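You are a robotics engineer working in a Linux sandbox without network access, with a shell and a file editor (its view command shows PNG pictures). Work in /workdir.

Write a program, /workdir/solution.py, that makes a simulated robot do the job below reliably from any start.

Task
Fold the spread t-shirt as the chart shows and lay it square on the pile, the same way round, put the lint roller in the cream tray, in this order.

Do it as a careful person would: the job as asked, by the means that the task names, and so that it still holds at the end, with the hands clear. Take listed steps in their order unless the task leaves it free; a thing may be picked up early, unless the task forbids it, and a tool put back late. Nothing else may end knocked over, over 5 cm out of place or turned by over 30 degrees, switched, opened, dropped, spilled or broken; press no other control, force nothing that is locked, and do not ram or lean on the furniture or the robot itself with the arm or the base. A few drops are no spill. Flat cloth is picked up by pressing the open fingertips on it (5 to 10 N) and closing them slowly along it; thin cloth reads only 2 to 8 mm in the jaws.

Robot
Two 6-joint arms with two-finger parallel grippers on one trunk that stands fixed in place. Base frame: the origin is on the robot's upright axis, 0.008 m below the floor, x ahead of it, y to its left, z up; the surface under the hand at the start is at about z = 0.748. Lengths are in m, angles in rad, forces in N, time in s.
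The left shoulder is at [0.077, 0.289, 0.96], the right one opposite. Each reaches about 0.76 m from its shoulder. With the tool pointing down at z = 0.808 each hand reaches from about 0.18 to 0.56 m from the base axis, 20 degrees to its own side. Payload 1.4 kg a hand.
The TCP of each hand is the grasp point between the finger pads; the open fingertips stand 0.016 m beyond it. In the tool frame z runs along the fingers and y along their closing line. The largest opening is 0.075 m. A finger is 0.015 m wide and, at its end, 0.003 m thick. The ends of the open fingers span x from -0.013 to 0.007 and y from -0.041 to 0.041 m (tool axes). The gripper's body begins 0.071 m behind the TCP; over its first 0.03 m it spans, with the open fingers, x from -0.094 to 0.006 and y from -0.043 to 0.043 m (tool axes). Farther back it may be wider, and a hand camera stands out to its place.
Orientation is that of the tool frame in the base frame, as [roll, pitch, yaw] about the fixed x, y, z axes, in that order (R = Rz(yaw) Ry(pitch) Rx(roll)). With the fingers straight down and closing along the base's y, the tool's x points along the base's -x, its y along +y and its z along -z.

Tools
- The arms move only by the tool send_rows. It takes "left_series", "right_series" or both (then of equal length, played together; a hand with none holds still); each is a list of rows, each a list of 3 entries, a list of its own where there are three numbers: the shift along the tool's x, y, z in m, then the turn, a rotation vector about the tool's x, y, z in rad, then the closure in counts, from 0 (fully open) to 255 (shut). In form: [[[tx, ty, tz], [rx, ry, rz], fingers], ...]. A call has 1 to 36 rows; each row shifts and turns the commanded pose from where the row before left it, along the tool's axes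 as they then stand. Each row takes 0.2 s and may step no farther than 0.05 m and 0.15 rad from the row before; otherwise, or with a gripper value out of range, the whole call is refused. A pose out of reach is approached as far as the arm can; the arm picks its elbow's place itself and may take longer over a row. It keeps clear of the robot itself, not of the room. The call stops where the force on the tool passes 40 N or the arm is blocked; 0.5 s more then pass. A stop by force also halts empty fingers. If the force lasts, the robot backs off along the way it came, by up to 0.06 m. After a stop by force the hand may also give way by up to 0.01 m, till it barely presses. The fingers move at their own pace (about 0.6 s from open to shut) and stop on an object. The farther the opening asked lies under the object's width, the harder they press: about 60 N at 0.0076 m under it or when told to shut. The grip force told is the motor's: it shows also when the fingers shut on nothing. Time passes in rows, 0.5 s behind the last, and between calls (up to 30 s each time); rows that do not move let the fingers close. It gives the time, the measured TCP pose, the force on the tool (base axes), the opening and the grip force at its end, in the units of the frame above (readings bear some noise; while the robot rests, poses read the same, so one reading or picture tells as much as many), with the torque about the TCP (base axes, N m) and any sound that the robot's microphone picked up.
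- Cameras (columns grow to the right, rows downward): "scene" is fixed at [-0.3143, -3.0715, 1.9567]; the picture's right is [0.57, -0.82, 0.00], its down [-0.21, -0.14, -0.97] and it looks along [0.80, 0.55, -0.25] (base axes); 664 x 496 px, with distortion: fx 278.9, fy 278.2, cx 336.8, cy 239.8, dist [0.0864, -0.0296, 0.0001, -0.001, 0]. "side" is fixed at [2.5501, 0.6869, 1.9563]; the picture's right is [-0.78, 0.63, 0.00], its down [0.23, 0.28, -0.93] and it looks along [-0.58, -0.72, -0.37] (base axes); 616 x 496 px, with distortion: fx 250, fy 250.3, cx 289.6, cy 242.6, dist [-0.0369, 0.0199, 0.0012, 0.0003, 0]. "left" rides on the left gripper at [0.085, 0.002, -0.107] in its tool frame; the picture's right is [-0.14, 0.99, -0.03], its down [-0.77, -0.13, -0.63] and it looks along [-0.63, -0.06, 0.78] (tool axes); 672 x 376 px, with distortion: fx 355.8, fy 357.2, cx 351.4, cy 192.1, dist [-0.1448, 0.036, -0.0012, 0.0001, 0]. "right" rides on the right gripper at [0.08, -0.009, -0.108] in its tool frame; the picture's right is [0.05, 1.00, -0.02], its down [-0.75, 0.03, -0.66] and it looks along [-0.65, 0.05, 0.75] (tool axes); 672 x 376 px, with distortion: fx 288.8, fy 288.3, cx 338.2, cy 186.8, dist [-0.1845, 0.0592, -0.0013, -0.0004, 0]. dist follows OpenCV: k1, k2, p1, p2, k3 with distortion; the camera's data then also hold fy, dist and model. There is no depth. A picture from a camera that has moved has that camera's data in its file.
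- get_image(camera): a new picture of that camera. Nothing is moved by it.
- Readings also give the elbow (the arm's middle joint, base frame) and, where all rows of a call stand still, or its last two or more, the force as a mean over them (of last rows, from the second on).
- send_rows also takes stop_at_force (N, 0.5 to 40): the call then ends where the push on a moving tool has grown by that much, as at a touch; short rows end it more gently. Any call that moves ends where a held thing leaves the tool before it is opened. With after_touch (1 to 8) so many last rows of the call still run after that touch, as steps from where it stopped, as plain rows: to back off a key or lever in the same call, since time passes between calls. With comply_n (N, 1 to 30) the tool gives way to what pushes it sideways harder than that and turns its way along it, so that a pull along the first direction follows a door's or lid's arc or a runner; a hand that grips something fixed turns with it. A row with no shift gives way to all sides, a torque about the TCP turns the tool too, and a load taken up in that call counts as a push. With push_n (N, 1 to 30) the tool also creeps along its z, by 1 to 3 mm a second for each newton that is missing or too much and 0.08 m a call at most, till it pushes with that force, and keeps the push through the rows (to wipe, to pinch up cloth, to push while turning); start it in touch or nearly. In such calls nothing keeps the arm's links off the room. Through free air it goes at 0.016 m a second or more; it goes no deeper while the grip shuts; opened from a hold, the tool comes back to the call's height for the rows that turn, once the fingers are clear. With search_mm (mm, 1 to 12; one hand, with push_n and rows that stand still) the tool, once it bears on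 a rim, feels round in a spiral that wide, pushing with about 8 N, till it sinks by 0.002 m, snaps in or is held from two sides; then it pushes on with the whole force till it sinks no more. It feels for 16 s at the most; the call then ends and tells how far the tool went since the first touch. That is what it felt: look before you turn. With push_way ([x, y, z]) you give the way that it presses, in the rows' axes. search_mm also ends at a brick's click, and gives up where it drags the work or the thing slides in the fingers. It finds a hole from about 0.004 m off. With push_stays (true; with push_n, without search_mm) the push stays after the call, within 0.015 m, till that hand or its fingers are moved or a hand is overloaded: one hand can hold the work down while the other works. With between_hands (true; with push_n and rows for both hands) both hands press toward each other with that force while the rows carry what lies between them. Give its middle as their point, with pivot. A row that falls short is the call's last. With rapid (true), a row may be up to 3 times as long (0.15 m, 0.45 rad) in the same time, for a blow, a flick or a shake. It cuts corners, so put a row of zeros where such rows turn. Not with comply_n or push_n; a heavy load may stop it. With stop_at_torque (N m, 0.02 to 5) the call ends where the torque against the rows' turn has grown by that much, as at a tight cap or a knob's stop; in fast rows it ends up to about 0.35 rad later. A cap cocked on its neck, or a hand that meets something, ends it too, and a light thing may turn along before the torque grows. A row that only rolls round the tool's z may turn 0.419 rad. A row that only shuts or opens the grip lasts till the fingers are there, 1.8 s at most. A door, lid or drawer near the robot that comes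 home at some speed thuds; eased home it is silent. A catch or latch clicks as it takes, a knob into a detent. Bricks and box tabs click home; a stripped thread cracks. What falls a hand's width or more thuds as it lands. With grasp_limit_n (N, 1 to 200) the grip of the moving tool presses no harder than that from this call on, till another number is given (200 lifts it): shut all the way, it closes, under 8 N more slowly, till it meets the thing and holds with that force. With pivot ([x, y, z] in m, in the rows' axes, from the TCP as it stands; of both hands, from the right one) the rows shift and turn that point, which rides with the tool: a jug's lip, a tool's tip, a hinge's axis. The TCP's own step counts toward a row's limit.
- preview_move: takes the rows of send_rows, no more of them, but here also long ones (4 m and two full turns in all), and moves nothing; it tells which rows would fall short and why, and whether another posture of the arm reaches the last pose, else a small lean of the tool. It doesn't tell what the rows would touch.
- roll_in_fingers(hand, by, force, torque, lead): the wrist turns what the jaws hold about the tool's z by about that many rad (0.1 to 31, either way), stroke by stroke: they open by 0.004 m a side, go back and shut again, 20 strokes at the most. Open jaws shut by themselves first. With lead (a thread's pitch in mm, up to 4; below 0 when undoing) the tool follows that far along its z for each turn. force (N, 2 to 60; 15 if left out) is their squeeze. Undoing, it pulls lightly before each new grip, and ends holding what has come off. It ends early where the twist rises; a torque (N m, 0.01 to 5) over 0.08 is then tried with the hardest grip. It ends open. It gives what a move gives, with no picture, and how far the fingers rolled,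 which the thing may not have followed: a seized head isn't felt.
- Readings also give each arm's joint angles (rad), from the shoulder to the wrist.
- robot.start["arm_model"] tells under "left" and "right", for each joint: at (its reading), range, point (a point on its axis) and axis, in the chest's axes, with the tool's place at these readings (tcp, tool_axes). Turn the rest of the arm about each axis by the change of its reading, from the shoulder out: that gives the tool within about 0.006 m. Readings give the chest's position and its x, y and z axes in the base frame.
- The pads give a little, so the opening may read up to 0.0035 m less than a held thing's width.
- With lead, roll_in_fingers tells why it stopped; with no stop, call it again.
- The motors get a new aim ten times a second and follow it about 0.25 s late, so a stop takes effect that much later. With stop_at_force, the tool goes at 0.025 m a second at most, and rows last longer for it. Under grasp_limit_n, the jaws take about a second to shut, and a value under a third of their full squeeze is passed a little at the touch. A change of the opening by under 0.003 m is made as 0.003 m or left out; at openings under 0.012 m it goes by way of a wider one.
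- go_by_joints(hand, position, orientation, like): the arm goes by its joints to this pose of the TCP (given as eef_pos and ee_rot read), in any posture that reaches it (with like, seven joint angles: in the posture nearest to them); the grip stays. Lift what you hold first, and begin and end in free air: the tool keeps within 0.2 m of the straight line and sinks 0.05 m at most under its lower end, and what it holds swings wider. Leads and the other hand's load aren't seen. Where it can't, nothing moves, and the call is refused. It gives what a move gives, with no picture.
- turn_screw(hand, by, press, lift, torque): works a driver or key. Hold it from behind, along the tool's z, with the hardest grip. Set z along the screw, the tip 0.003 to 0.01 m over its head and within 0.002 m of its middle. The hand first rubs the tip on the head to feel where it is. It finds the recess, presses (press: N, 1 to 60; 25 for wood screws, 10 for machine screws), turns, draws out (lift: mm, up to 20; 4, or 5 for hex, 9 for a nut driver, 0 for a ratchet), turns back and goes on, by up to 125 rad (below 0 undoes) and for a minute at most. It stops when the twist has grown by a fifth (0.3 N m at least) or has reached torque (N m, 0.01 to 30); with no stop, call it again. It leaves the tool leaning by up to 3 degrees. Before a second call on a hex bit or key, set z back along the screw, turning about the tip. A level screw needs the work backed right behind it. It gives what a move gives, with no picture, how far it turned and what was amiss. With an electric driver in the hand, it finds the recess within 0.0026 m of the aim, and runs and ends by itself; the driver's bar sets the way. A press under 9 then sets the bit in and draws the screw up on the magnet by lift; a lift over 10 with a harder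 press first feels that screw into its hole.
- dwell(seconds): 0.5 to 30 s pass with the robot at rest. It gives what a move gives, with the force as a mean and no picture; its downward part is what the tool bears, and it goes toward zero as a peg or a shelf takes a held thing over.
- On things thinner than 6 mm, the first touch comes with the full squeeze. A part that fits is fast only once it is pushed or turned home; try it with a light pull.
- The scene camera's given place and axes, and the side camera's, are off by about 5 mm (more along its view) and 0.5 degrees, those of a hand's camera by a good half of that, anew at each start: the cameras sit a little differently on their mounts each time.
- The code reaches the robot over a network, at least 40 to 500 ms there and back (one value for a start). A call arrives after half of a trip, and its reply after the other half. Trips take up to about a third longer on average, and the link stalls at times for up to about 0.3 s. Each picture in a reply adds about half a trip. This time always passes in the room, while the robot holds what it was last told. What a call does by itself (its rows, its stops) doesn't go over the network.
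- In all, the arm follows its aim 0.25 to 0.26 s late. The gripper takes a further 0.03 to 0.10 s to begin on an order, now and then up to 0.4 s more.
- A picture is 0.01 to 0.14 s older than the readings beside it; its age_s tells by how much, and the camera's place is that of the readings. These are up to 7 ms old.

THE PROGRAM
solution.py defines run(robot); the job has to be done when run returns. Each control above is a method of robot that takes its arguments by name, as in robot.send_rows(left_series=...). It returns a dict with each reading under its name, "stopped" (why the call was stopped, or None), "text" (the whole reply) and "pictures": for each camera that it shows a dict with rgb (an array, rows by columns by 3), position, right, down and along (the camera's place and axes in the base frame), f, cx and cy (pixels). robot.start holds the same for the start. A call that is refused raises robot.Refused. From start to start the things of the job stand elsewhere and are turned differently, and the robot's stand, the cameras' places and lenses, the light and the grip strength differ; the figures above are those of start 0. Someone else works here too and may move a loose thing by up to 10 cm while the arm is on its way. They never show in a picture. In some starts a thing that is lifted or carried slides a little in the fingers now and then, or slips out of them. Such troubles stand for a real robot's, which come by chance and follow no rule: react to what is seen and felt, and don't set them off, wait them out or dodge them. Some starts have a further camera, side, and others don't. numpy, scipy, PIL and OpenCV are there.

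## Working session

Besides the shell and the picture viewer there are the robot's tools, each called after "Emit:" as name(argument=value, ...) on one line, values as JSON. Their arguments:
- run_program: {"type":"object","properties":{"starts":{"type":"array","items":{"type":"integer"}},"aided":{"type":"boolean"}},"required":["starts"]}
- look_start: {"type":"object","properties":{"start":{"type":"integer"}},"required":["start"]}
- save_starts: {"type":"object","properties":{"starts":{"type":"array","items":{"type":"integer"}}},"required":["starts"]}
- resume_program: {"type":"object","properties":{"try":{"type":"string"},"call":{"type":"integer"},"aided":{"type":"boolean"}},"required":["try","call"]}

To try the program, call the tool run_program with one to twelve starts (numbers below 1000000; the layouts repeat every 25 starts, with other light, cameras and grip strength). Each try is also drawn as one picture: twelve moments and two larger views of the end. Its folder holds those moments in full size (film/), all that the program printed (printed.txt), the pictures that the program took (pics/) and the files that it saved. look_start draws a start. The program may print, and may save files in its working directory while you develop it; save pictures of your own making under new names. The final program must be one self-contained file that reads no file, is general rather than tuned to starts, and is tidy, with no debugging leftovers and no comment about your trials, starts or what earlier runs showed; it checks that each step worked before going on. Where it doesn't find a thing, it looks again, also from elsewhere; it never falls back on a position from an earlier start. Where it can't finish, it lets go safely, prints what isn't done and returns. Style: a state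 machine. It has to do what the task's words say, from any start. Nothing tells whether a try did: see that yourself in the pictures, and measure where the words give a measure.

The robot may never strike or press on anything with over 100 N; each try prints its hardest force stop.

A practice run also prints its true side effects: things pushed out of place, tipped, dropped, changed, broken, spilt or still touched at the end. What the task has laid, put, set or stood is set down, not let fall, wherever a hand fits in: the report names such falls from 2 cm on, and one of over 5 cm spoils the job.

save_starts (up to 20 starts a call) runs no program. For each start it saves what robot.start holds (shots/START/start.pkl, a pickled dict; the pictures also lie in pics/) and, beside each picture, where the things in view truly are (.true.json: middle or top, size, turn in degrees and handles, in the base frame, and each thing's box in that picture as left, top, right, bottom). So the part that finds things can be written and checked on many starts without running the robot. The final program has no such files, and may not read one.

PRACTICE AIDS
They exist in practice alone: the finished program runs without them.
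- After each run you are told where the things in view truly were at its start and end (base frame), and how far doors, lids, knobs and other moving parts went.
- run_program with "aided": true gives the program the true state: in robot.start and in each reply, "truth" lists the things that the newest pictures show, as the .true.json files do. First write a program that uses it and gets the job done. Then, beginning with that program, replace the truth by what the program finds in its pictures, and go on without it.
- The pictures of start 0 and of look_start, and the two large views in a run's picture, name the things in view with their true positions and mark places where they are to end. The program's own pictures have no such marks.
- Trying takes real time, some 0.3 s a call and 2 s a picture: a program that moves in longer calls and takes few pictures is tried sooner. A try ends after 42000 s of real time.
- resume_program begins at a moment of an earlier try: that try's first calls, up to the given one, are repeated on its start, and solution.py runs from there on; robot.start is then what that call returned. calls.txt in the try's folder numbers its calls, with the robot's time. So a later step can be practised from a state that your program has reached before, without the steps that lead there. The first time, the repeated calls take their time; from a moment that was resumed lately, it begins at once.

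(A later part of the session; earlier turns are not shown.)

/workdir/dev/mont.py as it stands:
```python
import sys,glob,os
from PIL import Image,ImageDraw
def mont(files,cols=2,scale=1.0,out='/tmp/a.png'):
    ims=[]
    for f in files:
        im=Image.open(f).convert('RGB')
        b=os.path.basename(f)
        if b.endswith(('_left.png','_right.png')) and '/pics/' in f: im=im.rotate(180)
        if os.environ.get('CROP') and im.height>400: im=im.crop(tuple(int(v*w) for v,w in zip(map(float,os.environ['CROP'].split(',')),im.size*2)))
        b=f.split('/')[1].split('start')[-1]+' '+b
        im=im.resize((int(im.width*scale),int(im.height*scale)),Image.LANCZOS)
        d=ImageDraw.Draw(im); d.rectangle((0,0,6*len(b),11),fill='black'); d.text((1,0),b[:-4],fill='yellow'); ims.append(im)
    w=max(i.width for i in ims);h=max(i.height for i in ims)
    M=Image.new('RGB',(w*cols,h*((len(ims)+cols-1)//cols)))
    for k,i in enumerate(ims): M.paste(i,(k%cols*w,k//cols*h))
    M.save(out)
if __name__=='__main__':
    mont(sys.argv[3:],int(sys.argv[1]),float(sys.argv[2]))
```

Emit:
run_program(starts=[1,5,7,9,10,12,15,20,21,23,2,4], aided=true)

```text
start 1: the program ran to its end; ended at 227 s after 107 calls; force stops 0; side effects: none; picture: runs/025_start1/film.png
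truly, at the start (base frame, m): teal t-shirt middle [0.557, 0.176, 0.748], its own corners (two of the hem, then the upper outer ends) [[0.33, 0.348, 0.747], [0.322, 0.015, 0.748], [0.666, -0.078, 0.748], [0.673, 0.425, 0.747]], the middle of its top edge [0.76, 0.172, 0.747], 100% lying open; lint roller middle [0.457, -0.43, 0.764], turned -65.0 degrees; tee tray top [0.639, -0.344, 0.75], turned -94.0 degrees; folded teal t-shirt middle [0.457, -0.232, 0.795]; folded teal t-shirt middle [0.451, -0.231, 0.775]; folded teal t-shirt middle [0.457, -0.237, 0.755]; cream tray middle [0.639, -0.344, 0.76], turned -94.0 degrees
truly, at the end (base frame, m): teal t-shirt middle [0.456, -0.231, 0.82], its own corners (two of the hem, then the upper outer ends) [[0.541, -0.203, 0.81], [0.511, -0.289, 0.821], [0.525, -0.185, 0.826], [0.471, -0.29, 0.83]], the middle of its top edge [0.572, -0.248, 0.806], 25% lying open; lint roller middle [0.457, -0.43, 0.764], turned -65.0 degrees; tee tray top [0.639, -0.344, 0.75], turned -94.0 degrees; folded teal t-shirt middle [0.454, -0.231, 0.793]; folded teal t-shirt middle [0.45, -0.23, 0.774]; folded teal t-shirt middle [0.457, -0.237, 0.755]; cream tray middle [0.639, -0.344, 0.76], turned -94.0 degrees

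start 5: the program ran to its end; ended at 231 s after 119 calls; force stops 0; side effects: none; picture: runs/025_start5/film.png
truly, at the start (base frame, m): teal t-shirt middle [0.49, 0.142, 0.749], its own corners (two of the hem, then the upper outer ends) [[0.261, 0.313, 0.748], [0.255, -0.02, 0.749], [0.6, -0.113, 0.749], [0.609, 0.392, 0.749]], the middle of its top edge [0.693, 0.138, 0.748], 100% lying open; lint roller middle [0.351, -0.447, 0.766], turned -79.0 degrees; tee tray top [0.564, -0.332, 0.751], turned -77.0 degrees; folded teal t-shirt middle [0.357, -0.245, 0.796]; folded teal t-shirt middle [0.351, -0.245, 0.776]; folded teal t-shirt middle [0.358, -0.25, 0.756]; cream tray middle [0.564, -0.332, 0.762], turned -77.0 degrees
truly, at the end (base frame, m): teal t-shirt middle [0.359, -0.243, 0.819], its own corners (two of the hem, then the upper outer ends) [[0.41, -0.155, 0.808], [0.434, -0.311, 0.811], [0.427, -0.193, 0.809], [0.406, -0.275, 0.819]], the middle of its top edge [0.478, -0.221, 0.797], 30% lying open; lint roller middle [0.351, -0.447, 0.766], turned -79.0 degrees; tee tray top [0.564, -0.332, 0.751], turned -77.0 degrees; folded teal t-shirt middle [0.352, -0.246, 0.793]; folded teal t-shirt middle [0.35, -0.245, 0.774]; folded teal t-shirt middle [0.358, -0.25, 0.756]; cream tray middle [0.564, -0.332, 0.762], turned -77.0 degrees; folding chart middle [0.769, -0.246, 0.879], turned -88.0 degrees

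start 7: the program ran to its end; ended at 213 s after 107 calls; force stops 0; side effects: none; picture: runs/025_start7/film.png
truly, at the start (base frame, m): teal t-shirt middle [0.518, 0.146, 0.751], its own corners (two of the hem, then the upper outer ends) [[0.326, 0.356, 0.751], [0.258, 0.03, 0.751], [0.579, -0.125, 0.752], [0.682, 0.369, 0.752]], the middle of its top edge [0.717, 0.104, 0.751], 100% lying open; lint roller middle [0.306, -0.452, 0.769], turned -91.0 degrees; tee tray top [0.497, -0.365, 0.753], turned -107.0 degrees; folded teal t-shirt middle [0.315, -0.295, 0.799]; folded teal t-shirt middle [0.309, -0.294, 0.778]; folded teal t-shirt middle [0.316, -0.299, 0.759]; cream tray middle [0.497, -0.365, 0.764], turned -107.0 degrees; folding chart middle [0.721, -0.283, 0.882], turned -94.0 degrees
truly, at the end (base frame, m): teal t-shirt middle [0.308, -0.299, 0.823], its own corners (two of the hem, then the upper outer ends) [[0.399, -0.254, 0.813], [0.367, -0.349, 0.816], [0.363, -0.252, 0.834], [0.333, -0.353, 0.826]], the middle of its top edge [0.419, -0.313, 0.81], 24% lying open; lint roller middle [0.306, -0.452, 0.769], turned -91.0 degrees; tee tray top [0.497, -0.365, 0.753], turned -107.0 degrees; folded teal t-shirt middle [0.311, -0.294, 0.796]; folded teal t-shirt middle [0.308, -0.294, 0.777]; folded teal t-shirt middle [0.315, -0.299, 0.758]; cream tray middle [0.497, -0.365, 0.764], turned -107.0 degrees; folding chart middle [0.721, -0.283, 0.882], turned -94.0 degrees

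start 9: the program ran to its end; ended at 229 s after 107 calls; force stops 0; side effects: none; picture: runs/025_start9/film.png
truly, at the start (base frame, m): teal t-shirt middle [0.447, 0.295, 0.743], its own corners (two of the hem, then the upper outer ends) [[0.17, 0.363, 0.743], [0.294, 0.054, 0.743], [0.647, 0.103, 0.744], [0.459, 0.572, 0.744]], the middle of its top edge [0.635, 0.37, 0.743], 100% lying open; lint roller middle [0.365, -0.348, 0.76], turned -66.0 degrees; tee tray top [0.541, -0.202, 0.745], turned -84.0 degrees; folded teal t-shirt middle [0.335, -0.158, 0.791]; folded teal t-shirt middle [0.33, -0.158, 0.771]; folded teal t-shirt middle [0.336, -0.163, 0.751]; cream tray middle [0.541, -0.202, 0.757], turned -84.0 degrees; folding chart middle [0.736, -0.218, 0.874], turned -77.0 degrees
truly, at the end (base frame, m): teal t-shirt middle [0.334, -0.154, 0.813], its own corners (two of the hem, then the upper outer ends) [[0.425, -0.111, 0.805], [0.412, -0.218, 0.807], [0.379, -0.089, 0.815], [0.347, -0.21, 0.818]], the middle of its top edge [0.446, -0.155, 0.802], 25% lying open; lint roller middle [0.365, -0.348, 0.76], turned -66.0 degrees; tee tray top [0.541, -0.202, 0.745], turned -84.0 degrees; folded teal t-shirt middle [0.331, -0.159, 0.788]; folded teal t-shirt middle [0.328, -0.158, 0.769]; folded teal t-shirt middle [0.336, -0.163, 0.75]; cream tray middle [0.541, -0.202, 0.757], turned -84.0 degrees; folding chart middle [0.736, -0.218, 0.874], turned -77.0 degrees; small fig jam jar middle [0.403, -0.653, 0.769], turned -22.0 degrees; small pepper jelly jar middle [0.323, -0.676, 0.769], turned -110.0 degrees

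start 10: the program ran to its end; ended at 210 s after 107 calls; force stops 0; side effects: none; picture: runs/025_start10/film.png
truly, at the start (base frame, m): teal t-shirt middle [0.538, 0.272, 0.745], its own corners (two of the hem, then the upper outer ends) [[0.287, 0.409, 0.744], [0.328, 0.079, 0.745], [0.682, 0.036, 0.745], [0.62, 0.537, 0.745]], the middle of its top edge [0.739, 0.297, 0.744], 100% lying open; lint roller middle [0.358, -0.396, 0.761], turned -115.0 degrees; tee tray top [0.603, -0.259, 0.746], turned -71.0 degrees; folded teal t-shirt middle [0.394, -0.17, 0.792]; folded teal t-shirt middle [0.388, -0.169, 0.772]; folded teal t-shirt middle [0.394, -0.175, 0.752]; cream tray middle [0.603, -0.259, 0.757], turned -71.0 degrees
truly, at the end (base frame, m): teal t-shirt middle [0.368, -0.159, 0.817], its own corners (two of the hem, then the upper outer ends) [[0.474, -0.139, 0.814], [0.323, -0.045, 0.775], [0.404, -0.118, 0.819], [0.391, -0.183, 0.802]], the middle of its top edge [0.481, -0.165, 0.806], 25% lying open; lint roller middle [0.358, -0.396, 0.761], turned -115.0 degrees; tee tray top [0.603, -0.259, 0.746], turned -71.0 degrees; folded teal t-shirt middle [0.395, -0.167, 0.789]; folded teal t-shirt middle [0.389, -0.169, 0.77]; folded teal t-shirt middle [0.395, -0.175, 0.751]; cream tray middle [0.603, -0.259, 0.757], turned -71.0 degrees

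start 12: the program ran to its end; ended at 262 s after 107 calls; force stops 0; side effects: none; picture: runs/025_start12/film.png
truly, at the start (base frame, m): teal t-shirt middle [0.527, 0.153, 0.746], its own corners (two of the hem, then the upper outer ends) [[0.279, 0.296, 0.746], [0.313, -0.036, 0.746], [0.666, -0.086, 0.747], [0.615, 0.416, 0.747]], the middle of its top edge [0.728, 0.174, 0.745], 100% lying open; lint roller middle [0.442, -0.466, 0.764], turned -83.0 degrees; tee tray top [0.608, -0.383, 0.748], turned -83.0 degrees; folded teal t-shirt middle [0.409, -0.207, 0.794]; folded teal t-shirt middle [0.404, -0.208, 0.773]; folded teal t-shirt middle [0.411, -0.212, 0.754]; small fig jam jar middle [0.431, -0.785, 0.773], turned -28.0 degrees; small pepper jelly jar middle [0.314, -0.851, 0.773], turned -114.0 degrees
truly, at the end (base frame, m): teal t-shirt middle [0.387, -0.217, 0.815], its own corners (two of the hem, then the upper outer ends) [[0.472, -0.163, 0.827], [0.496, -0.23, 0.839], [0.393, -0.163, 0.825], [0.424, -0.265, 0.815]], the middle of its top edge [0.474, -0.188, 0.817], 26% lying open; lint roller middle [0.442, -0.466, 0.764], turned -83.0 degrees; tee tray top [0.608, -0.383, 0.748], turned -83.0 degrees; folded teal t-shirt middle [0.41, -0.206, 0.791]; folded teal t-shirt middle [0.403, -0.207, 0.772]; folded teal t-shirt middle [0.411, -0.211, 0.753]; cream tray middle [0.608, -0.383, 0.758], turned -83.0 degrees

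start 15: the program ran to its end; ended at 217 s after 108 calls; force stops 0; side effects: none; picture: runs/025_start15/film.png
truly, at the start (base frame, m): teal t-shirt middle [0.474, 0.208, 0.747], its own corners (two of the hem, then the upper outer ends) [[0.238, 0.369, 0.746], [0.247, 0.036, 0.747], [0.595, -0.041, 0.747], [0.582, 0.464, 0.747]], the middle of its top edge [0.676, 0.214, 0.746], 100% lying open; lint roller middle [0.334, -0.424, 0.766], turned -77.0 degrees; tee tray top [0.517, -0.263, 0.748], turned -87.0 degrees; folded teal t-shirt middle [0.313, -0.245, 0.794]; folded teal t-shirt middle [0.308, -0.245, 0.774]; folded teal t-shirt middle [0.314, -0.25, 0.754]; cream tray middle [0.517, -0.263, 0.758], turned -87.0 degrees; folding chart middle [0.725, -0.288, 0.877], turned -85.0 degrees
truly, at the end (base frame, m): teal t-shirt middle [0.306, -0.24, 0.816], its own corners (two of the hem, then the upper outer ends) [[0.375, -0.195, 0.835], [0.417, -0.254, 0.828], [0.322, -0.183, 0.825], [0.325, -0.291, 0.811]], the middle of its top edge [0.392, -0.23, 0.832], 26% lying open; lint roller middle [0.334, -0.424, 0.766], turned -77.0 degrees; tee tray top [0.517, -0.263, 0.748], turned -87.0 degrees; folded teal t-shirt middle [0.315, -0.245, 0.792]; folded teal t-shirt middle [0.308, -0.245, 0.773]; folded teal t-shirt middle [0.314, -0.25, 0.754]; cream tray middle [0.517, -0.263, 0.758], turned -87.0 degrees; folding chart middle [0.725, -0.288, 0.877], turned -85.0 degrees
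solution.py:632: RuntimeWarning: invalid value encountered in divide
  return corners[side] + along * run, run[:, ::-1] * (1, -1) / np.linalg.norm(run, axis=1, keepdims=True)

start 20: the program ran to its end; ended at 129 s after 67 calls; force stops 0; side effects: shop tee is still touched; picture: runs/025_start20/film.png
truly, at the start (base frame, m): teal t-shirt middle [0.536, 0.228, 0.744], its own corners (two of the hem, then the upper outer ends) [[0.271, 0.333, 0.743], [0.352, 0.01, 0.744], [0.706, 0.01, 0.743], [0.587, 0.5, 0.744]], the middle of its top edge [0.733, 0.276, 0.743], 100% lying open; lint roller middle [0.434, -0.417, 0.76], turned -96.0 degrees; tee tray top [0.619, -0.265, 0.746], turned -71.0 degrees; folded teal t-shirt middle [0.397, -0.181, 0.791]; folded teal t-shirt middle [0.394, -0.186, 0.771]; folded teal t-shirt middle [0.401, -0.182, 0.751]; cream tray middle [0.619, -0.265, 0.757], turned -71.0 degrees
truly, at the end (base frame, m): teal t-shirt middle [0.373, 0.213, 0.757], its own corners (two of the hem, then the upper outer ends) [[0.394, 0.322, 0.752], [0.359, 0.27, 0.798], [0.443, 0.244, 0.748], [0.318, 0.246, 0.754]], the middle of its top edge [0.364, 0.327, 0.743], 25% lying open; lint roller middle [0.434, -0.417, 0.76], turned -96.0 degrees; tee tray top [0.619, -0.265, 0.746], turned -71.0 degrees; t-shirt price sign middle [0.826, 0.266, 0.782], turned -58.0 degrees; folded teal t-shirt middle [0.397, -0.181, 0.791]; folded teal t-shirt middle [0.394, -0.186, 0.771]; folded teal t-shirt middle [0.401, -0.182, 0.751]

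start 21: the program ran to its end; ended at 221 s after 107 calls; force stops 0; side effects: none; picture: runs/025_start21/film.png
truly, at the start (base frame, m): teal t-shirt middle [0.562, 0.276, 0.749], its own corners (two of the hem, then the upper outer ends) [[0.294, 0.375, 0.749], [0.383, 0.054, 0.749], [0.739, 0.063, 0.75], [0.604, 0.55, 0.75]], the middle of its top edge [0.757, 0.33, 0.749], 100% lying open; lint roller middle [0.386, -0.342, 0.765], turned -112.0 degrees; tee tray top [0.443, -0.468, 0.751], turned 8.0 degrees; folded teal t-shirt middle [0.432, -0.163, 0.797]; folded teal t-shirt middle [0.427, -0.163, 0.777]; folded teal t-shirt middle [0.433, -0.168, 0.757]; cream tray middle [0.443, -0.468, 0.762], turned 8.0 degrees; folding chart middle [0.746, -0.259, 0.88], turned -100.0 degrees
truly, at the end (base frame, m): teal t-shirt middle [0.431, -0.159, 0.818], its own corners (two of the hem, then the upper outer ends) [[0.494, -0.104, 0.816], [0.516, -0.197, 0.813], [0.485, -0.101, 0.827], [0.463, -0.215, 0.832]], the middle of its top edge [0.553, -0.146, 0.796], 27% lying open; lint roller middle [0.386, -0.342, 0.765], turned -112.0 degrees; tee tray top [0.443, -0.468, 0.751], turned 8.0 degrees; folded teal t-shirt middle [0.427, -0.162, 0.794]; folded teal t-shirt middle [0.425, -0.163, 0.775]; folded teal t-shirt middle [0.433, -0.168, 0.756]; cream tray middle [0.443, -0.468, 0.762], turned 8.0 degrees; folding chart middle [0.746, -0.259, 0.88], turned -100.0 degrees; small pepper jelly jar middle [0.398, -0.714, 0.777], turned -110.0 degrees

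start 23: the program ran to its end; ended at 131 s after 64 calls; force stops 0; side effects: shop tee is still touched; picture: runs/025_start23/film.png
truly, at the start (base frame, m): teal t-shirt middle [0.497, 0.225, 0.741], its own corners (two of the hem, then the upper outer ends) [[0.263, 0.39, 0.741], [0.266, 0.057, 0.741], [0.613, -0.026, 0.742], [0.609, 0.479, 0.742]], the middle of its top edge [0.699, 0.227, 0.741], 100% lying open; lint roller middle [0.303, -0.471, 0.758], turned -56.0 degrees; tee tray top [0.503, -0.319, 0.743], turned -107.0 degrees; folded teal t-shirt middle [0.325, -0.228, 0.789]; folded teal t-shirt middle [0.32, -0.226, 0.768]; folded teal t-shirt middle [0.325, -0.233, 0.749]; cream tray middle [0.503, -0.319, 0.753], turned -107.0 degrees; folding chart middle [0.727, -0.327, 0.872], turned -81.0 degrees
truly, at the end (base frame, m): teal t-shirt middle [0.363, 0.232, 0.747], its own corners (two of the hem, then the upper outer ends) [[0.37, 0.013, 0.765], [0.344, 0.004, 0.754], [0.431, 0.354, 0.744], [0.314, 0.341, 0.756]], the middle of its top edge [0.374, 0.428, 0.741], 49% lying open; lint roller middle [0.303, -0.471, 0.758], turned -56.0 degrees; tee tray top [0.503, -0.319, 0.743], turned -107.0 degrees; folded teal t-shirt middle [0.32, -0.226, 0.768]; folded teal t-shirt middle [0.325, -0.228, 0.789]; folded teal t-shirt middle [0.325, -0.233, 0.749]; cream tray middle [0.503, -0.319, 0.753], turned -107.0 degrees; t-shirt price sign middle [0.797, 0.195, 0.779], turned -97.0 degrees

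start 2: the program ran to its end; ended at 245 s after 120 calls; force stops 0; side effects: none; picture: runs/025_start2/film.png
truly, at the start (base frame, m): teal t-shirt middle [0.601, 0.214, 0.746], its own corners (two of the hem, then the upper outer ends) [[0.385, 0.4, 0.746], [0.355, 0.069, 0.746], [0.692, -0.048, 0.747], [0.738, 0.455, 0.747]], the middle of its top edge [0.803, 0.195, 0.746], 100% lying open; lint roller middle [0.42, -0.466, 0.763], turned -54.0 degrees; tee tray top [0.62, -0.314, 0.748], turned -76.0 degrees; folded teal t-shirt middle [0.408, -0.232, 0.794]; folded teal t-shirt middle [0.402, -0.232, 0.773]; folded teal t-shirt middle [0.409, -0.237, 0.754]; cream tray middle [0.62, -0.314, 0.76], turned -76.0 degrees
truly, at the end (base frame, m): teal t-shirt middle [0.374, -0.201, 0.817], its own corners (two of the hem, then the upper outer ends) [[0.425, -0.169, 0.849], [0.429, -0.287, 0.812], [0.381, -0.15, 0.815], [0.401, -0.269, 0.808]], the middle of its top edge [0.447, -0.202, 0.845], 23% lying open; lint roller middle [0.42, -0.466, 0.763], turned -54.0 degrees; tee tray top [0.62, -0.314, 0.748], turned -76.0 degrees; folded teal t-shirt middle [0.409, -0.231, 0.791]; folded teal t-shirt middle [0.402, -0.232, 0.772]; folded teal t-shirt middle [0.409, -0.237, 0.753]; cream tray middle [0.62, -0.314, 0.76], turned -76.0 degrees

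start 4: the program ran to its end; ended at 229 s after 107 calls; force stops 0; side effects: none; picture: runs/025_start4/film.png
truly, at the start (base frame, m): teal t-shirt middle [0.507, 0.136, 0.74], its own corners (two of the hem, then the upper outer ends) [[0.287, 0.318, 0.739], [0.264, -0.015, 0.74], [0.604, -0.123, 0.74], [0.638, 0.38, 0.74]], the middle of its top edge [0.709, 0.122, 0.739], 100% lying open; lint roller middle [0.335, -0.498, 0.756], turned -141.0 degrees; tee tray top [0.548, -0.38, 0.741], turned -94.0 degrees; folded teal t-shirt middle [0.38, -0.229, 0.787]; folded teal t-shirt middle [0.374, -0.228, 0.767]; folded teal t-shirt middle [0.381, -0.234, 0.747]; small pepper jelly jar middle [0.204, -0.808, 0.765], turned -84.0 degrees; small fig jam jar middle [0.32, -0.807, 0.765], turned -56.0 degrees
truly, at the end (base frame, m): teal t-shirt middle [0.373, -0.224, 0.811], its own corners (two of the hem, then the upper outer ends) [[0.454, -0.193, 0.8], [0.427, -0.3, 0.815], [0.444, -0.196, 0.821], [0.399, -0.282, 0.82]], the middle of its top edge [0.488, -0.243, 0.799], 26% lying open; lint roller middle [0.335, -0.498, 0.756], turned -141.0 degrees; tee tray top [0.548, -0.38, 0.741], turned -94.0 degrees; folded teal t-shirt middle [0.377, -0.228, 0.785]; folded teal t-shirt middle [0.373, -0.228, 0.765]; folded teal t-shirt middle [0.38, -0.234, 0.746]; cream tray middle [0.548, -0.38, 0.752], turned -94.0 degrees; folding chart middle [0.703, -0.386, 0.87], turned -94.0 degrees
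```

```bash
cd /workdir && cat > dev/logs.sh <<'EOF'
#!/bin/bash
# logs.sh run from-state
cd /workdir; for r in $(ls -dv runs/${1}_*); do echo -n "== ${r#*start}: "; sed -n "/^${2:-survey}/,\$p" $r/log.txt | grep -vE '^(survey|turn_|fold_|swing|stack|end)' | sed -E 's/^\[\[.*\] ([0-9.]+ [0-9.]+)$/\1/' | cut -c1-${W:-170} | tr '\n' ';' | sed "s/ fit//g; s/ shut//g; s/, /,/g; s/[()']//g; s/0\././g"; echo; done; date
EOF
chmod +x dev/logs.sh; dev/logs.sh 025 fold_hem; grep -B2 MISSED runs/025_start5/log.txt;  python3 dev/mont.py 6 .75 $(for s in 1 4 5 7 9 21 2 10 12 15; do ls runs/025_start$s/s*{round-pack,final}.png; done)
```

```text
== 1:  strip_ [.355,.007] 88.1 [.169,.166,.428] 1.0; [l,4.1,[-3,3,0],r,3.8,[-5,-1,-1]]; packet [.362,.215] 91.5 [.213,.18] .98; packet [.366,.123] 181.7 [.222,.174] .99; [l,8.1,[0,3,2],r,6.1,[-2,-3,-2]];.09 1.051;.25 .848;
== 2:  strip_ [.347,.021] 87.9 [.162,.172,.426] 1.0; [l,3.8,[1,3,-3],r,3.2,[-6,-7,-6]]; packet [.367,.22] 93.8 [.207,.18] 1.0; packet [.44,.108] 191.4 [.208,.177] 1.0; [l,8.4,[-4,2,0],r,.0,[-56,-26,-16]]; MISSED the right hand has caught too little of the cloth; packet [.441,.109] 189.8 [.204,.178] 1.0; [l,8.0,[5,-1,1],r,3.8,[-6,-10,-10]];.1 1.055;.23 .859;
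== 4:  strip_ [.354,.005] 87.1 [.169,.179,.43] .99; [l,3.2,[-2,0,1],r,3.2,[-4,2,0]]; packet [.374,.216] 89.7 [.214,.189] .98; packet [.368,.119] 178.6 [.217,.184] 1.0; [l,7.8,[1,0,2],r,8.1,[10,-3,-6]];.09 1.049;.26 .838;
== 5:  strip_ [.362,.002] 88.3 [.19,.175,.434] .99; [l,4.3,[-5,3,-2],r,3.6,[-3,1,1]]; packet [.367,.211] 87.9 [.219,.193] .99; packet [.37,.12] 19.0 [.224,.188] .98; [l,8.7,[4,2,-1],r,4.4,[1,1,5]];.11 1.053;.3 .845;
== 7:  strip_ [.356,.014] 88.6 [.165,.173,.426] 1.0; [l,4.2,[-1,5,-2],r,2.7,[-6,-1,-3]]; packet [.365,.218] 92.3 [.206,.178] 1.0; packet [.367,.118] 192.4 [.21,.177] 1.0; [l,6.7,[-2,2,-1],r,8.8,[-4,0,-3]];.09 1.064;.24 .847;
== 9:  strip_ [.35,.01] 88.8 [.168,.166,.435] 1.0; [l,4.1,[0,4,-5],r,2.9,[-5,1,0]]; packet [.368,.224] 9.7 [.208,.181] 1.0; packet [.372,.115] 193.1 [.213,.176] 1.0; [l,7.7,[3,2,-4],r,6.2,[3,0,0]];.09 1.048;.25 .841;
== 10:  strip_ [.357,.007] 88.5 [.172,.175,.434] 1.0; [l,4.0,[-1,3,-1],r,4.0,[-2,0,1]]; packet [.361,.211] 89.6 [.225,.187] 1.0; packet [.431,.112] 186.6 [.227,.184] 1.0; [l,6.2,[0,0,3],r,3.6,[-6,-2,-2]];.12 1.045;.25 .848;
== 12:  strip_ [.353,.01] 88.6 [.171,.182,.437] 1.0; [l,4.2,[-2,3,-1],r,3.0,[-3,2,0]]; packet [.369,.22] 91.6 [.22,.188] 1.0; packet [.428,.117] 172.6 [.227,.185] 1.0; [l,4.0,[-3,1,0],r,4.4,[-17,-1,-5]];.1 1.048;.26 .847;
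== 15:  strip_ [.36,.011] 89.5 [.175,.18,.432] .99; [l,3.5,[-4,2,-1],r,2.9,[-2,1,0]]; packet [.356,.219] 92.7 [.214,.195] .99; packet [.434,.115] 193.2 [.216,.19] 1.0; [l,7.0,[3,-2,2],r,7.4,[1,-2,-2]];.09 1.052;.26 .853;
== 20:  strip_ [.352,.012] 89.2 [.169,.175,.433] 1.0; [l,4.2,[-5,3,-2],r,3.4,[-4,1,-1]];   !! call 64 [left hand out of reach,approached as far as the arm can: row 28 row 28: the arm would meet the other arm; short by .007 m and .0 rad] {left_series;EXC [drive,1241,fold_hem,1097,move,758,send,831,call,848] Troubleleft hand out of reach,approached as far as the arm can: row 28 row 28: ;   !! call 67 [right hand out of reach,approached as far as the arm can: row 1 row 1: the arm would meet the other arm; short by .012 m and .0 rad] {left_series:;EXC [main,1263,let_go,919,move,758,send,831,call,848] Troubleright hand out of reach,approached as far as the arm can: row 1 row 1: the a;
== 21:  strip_ [.353,.002] 87.8 [.172,.183,.435] .99; [l,4.2,[-5,2,6],r,4.0,[-3,1,2]]; packet [.363,.213] 87.9 [.221,.188] 1.0; packet [.367,.118] 192.9 [.228,.184] .99; [l,8.3,[0,-1,3],r,7.2,[-2,-2,0]];.09 1.049;.27 .843;
== 23:  strip_ [.348,.007] 86.9 [.159,.18,.433] 1.0;   !! call 61 ["right hand out of reach,approached as far as the arm can: row 8 row 8: the arm would meet the robots body; short by .014 m and .052 rad"] {left_ser;EXC [drive,1241,fold_hem,1087,take_edge,901,bear_down,873,move,758,send,831,call,848] Trouble"right hand out of reach,approache;   !! call 64 ["right hand out of reach,approached as far as the arm can: row 1 row 1: the arm would meet the robots body; short by .017 m and .0 rad"] {left_serie;EXC [main,1263,let_go,919,move,758,send,831,call,848] Trouble"right hand out of reach,approached as far as the arm can: row 1 row 1: the a;
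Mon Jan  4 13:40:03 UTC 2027
 fit half_f [0.348, 0.009] 88.2 [0.087, 0.086] 0.99
 shut [('l', 2.7, [-9, 2, -2]), ('r', 0.0, [-13, 3, 5])]
 MISSED the right hand has caught too little of the cloth
```

View /tmp/a.png

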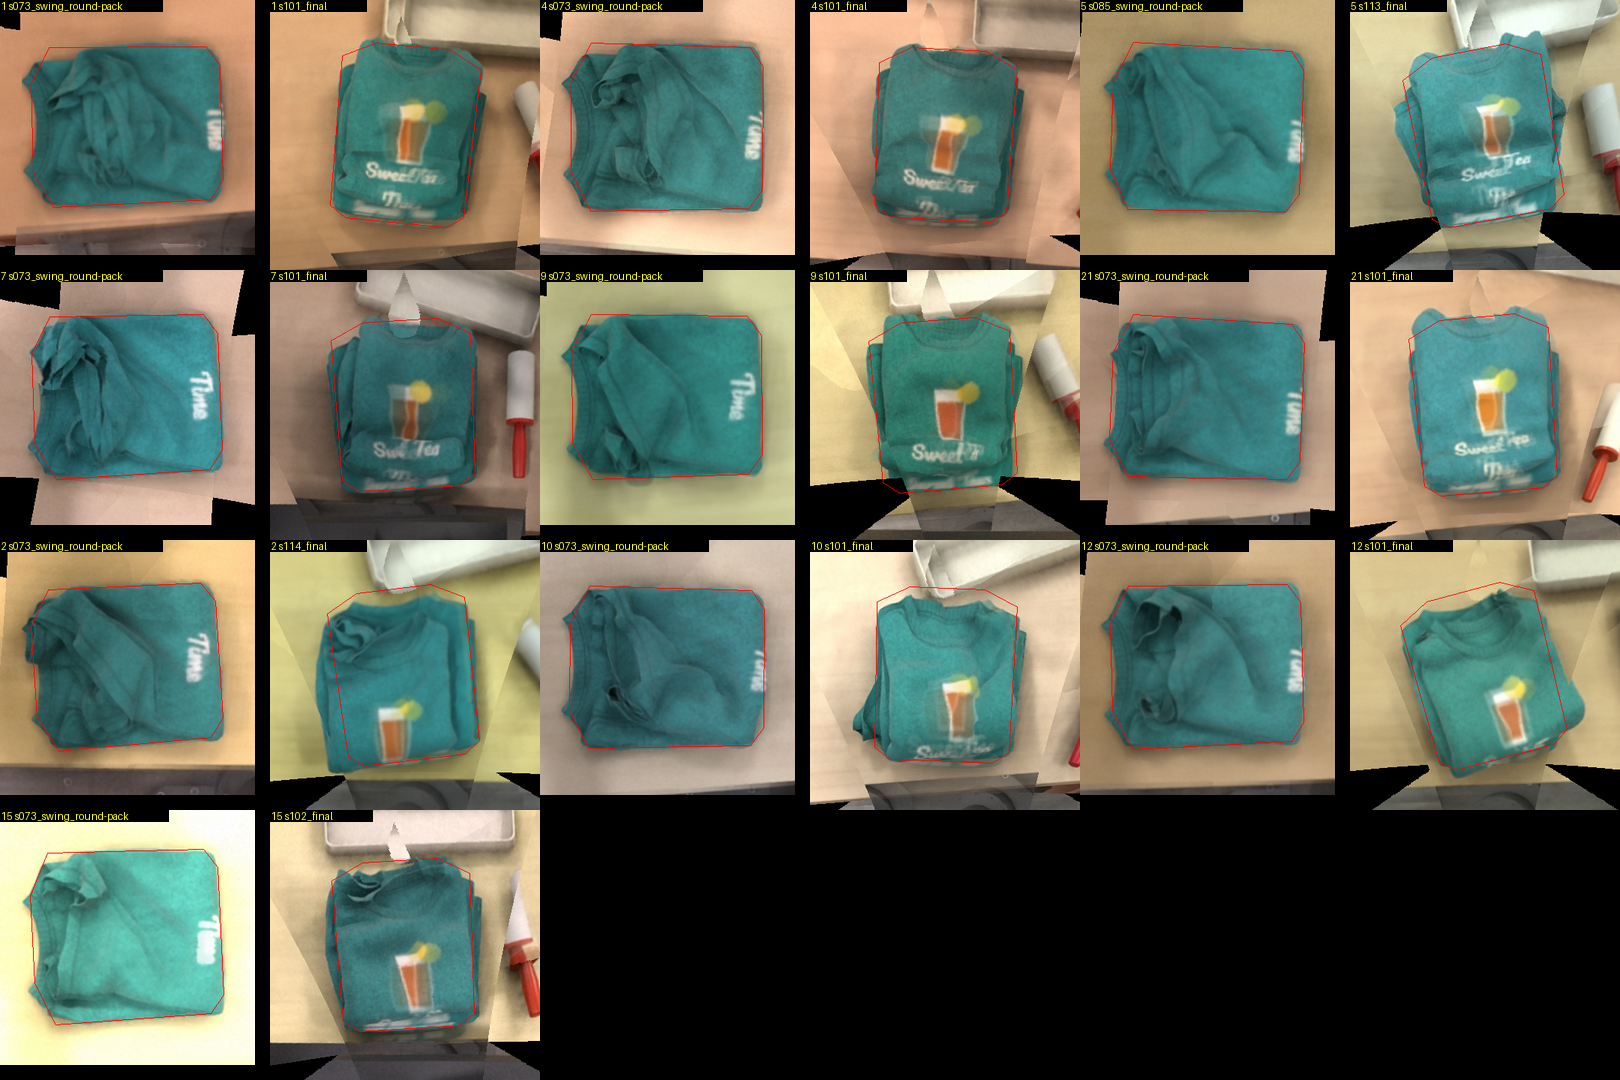

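```bash
cd /workdir && ls runs/025_start9/pics | tail -22 | tr '\n' ' '; ls runs/025_start9/film; sed -n 59,70p runs/025_start9/calls.txt | tr '\n' ';'; python3 dev/mont.py 3 .8 $(for s in 9 21; do ls runs/025_start$s/pics/*right.png | tail -6 | head -3;  ls runs/025_start$s/pics/*left.png | tail -6 | head -3; done)
```

```text
102_left.json 102_left.png 105_left.json 105_left.png 107_left.json 107_left.png 114_scene.json 114_scene.png 120_scene.json 120_scene.png 122_right.json 122_right.png 124_right.json 124_right.png 127_right.json 127_right.png 129_right.json 129_right.png 131_right.json 131_right.png 133_right.json 133_right.png 00_0s.png
01_21s.png
02_39s.png
03_57s.png
04_76s.png
05_94s.png
06_115s.png
07_128s.png
08_153s.png
09_181s.png
10_202s.png
11_229s.png
59 115.0 s get_image;60 118.3 s send_rows;61 120.7 s send_rows;62 122.0 s send_rows;63 127.6 s send_rows;64 135.0 s send_rows;65 136.4 s send_rows;66 138.0 s send_rows;67 141.3 s send_rows;68 144.6 s send_rows;69 144.8 s get_image;70 148.8 s send_rows;
```

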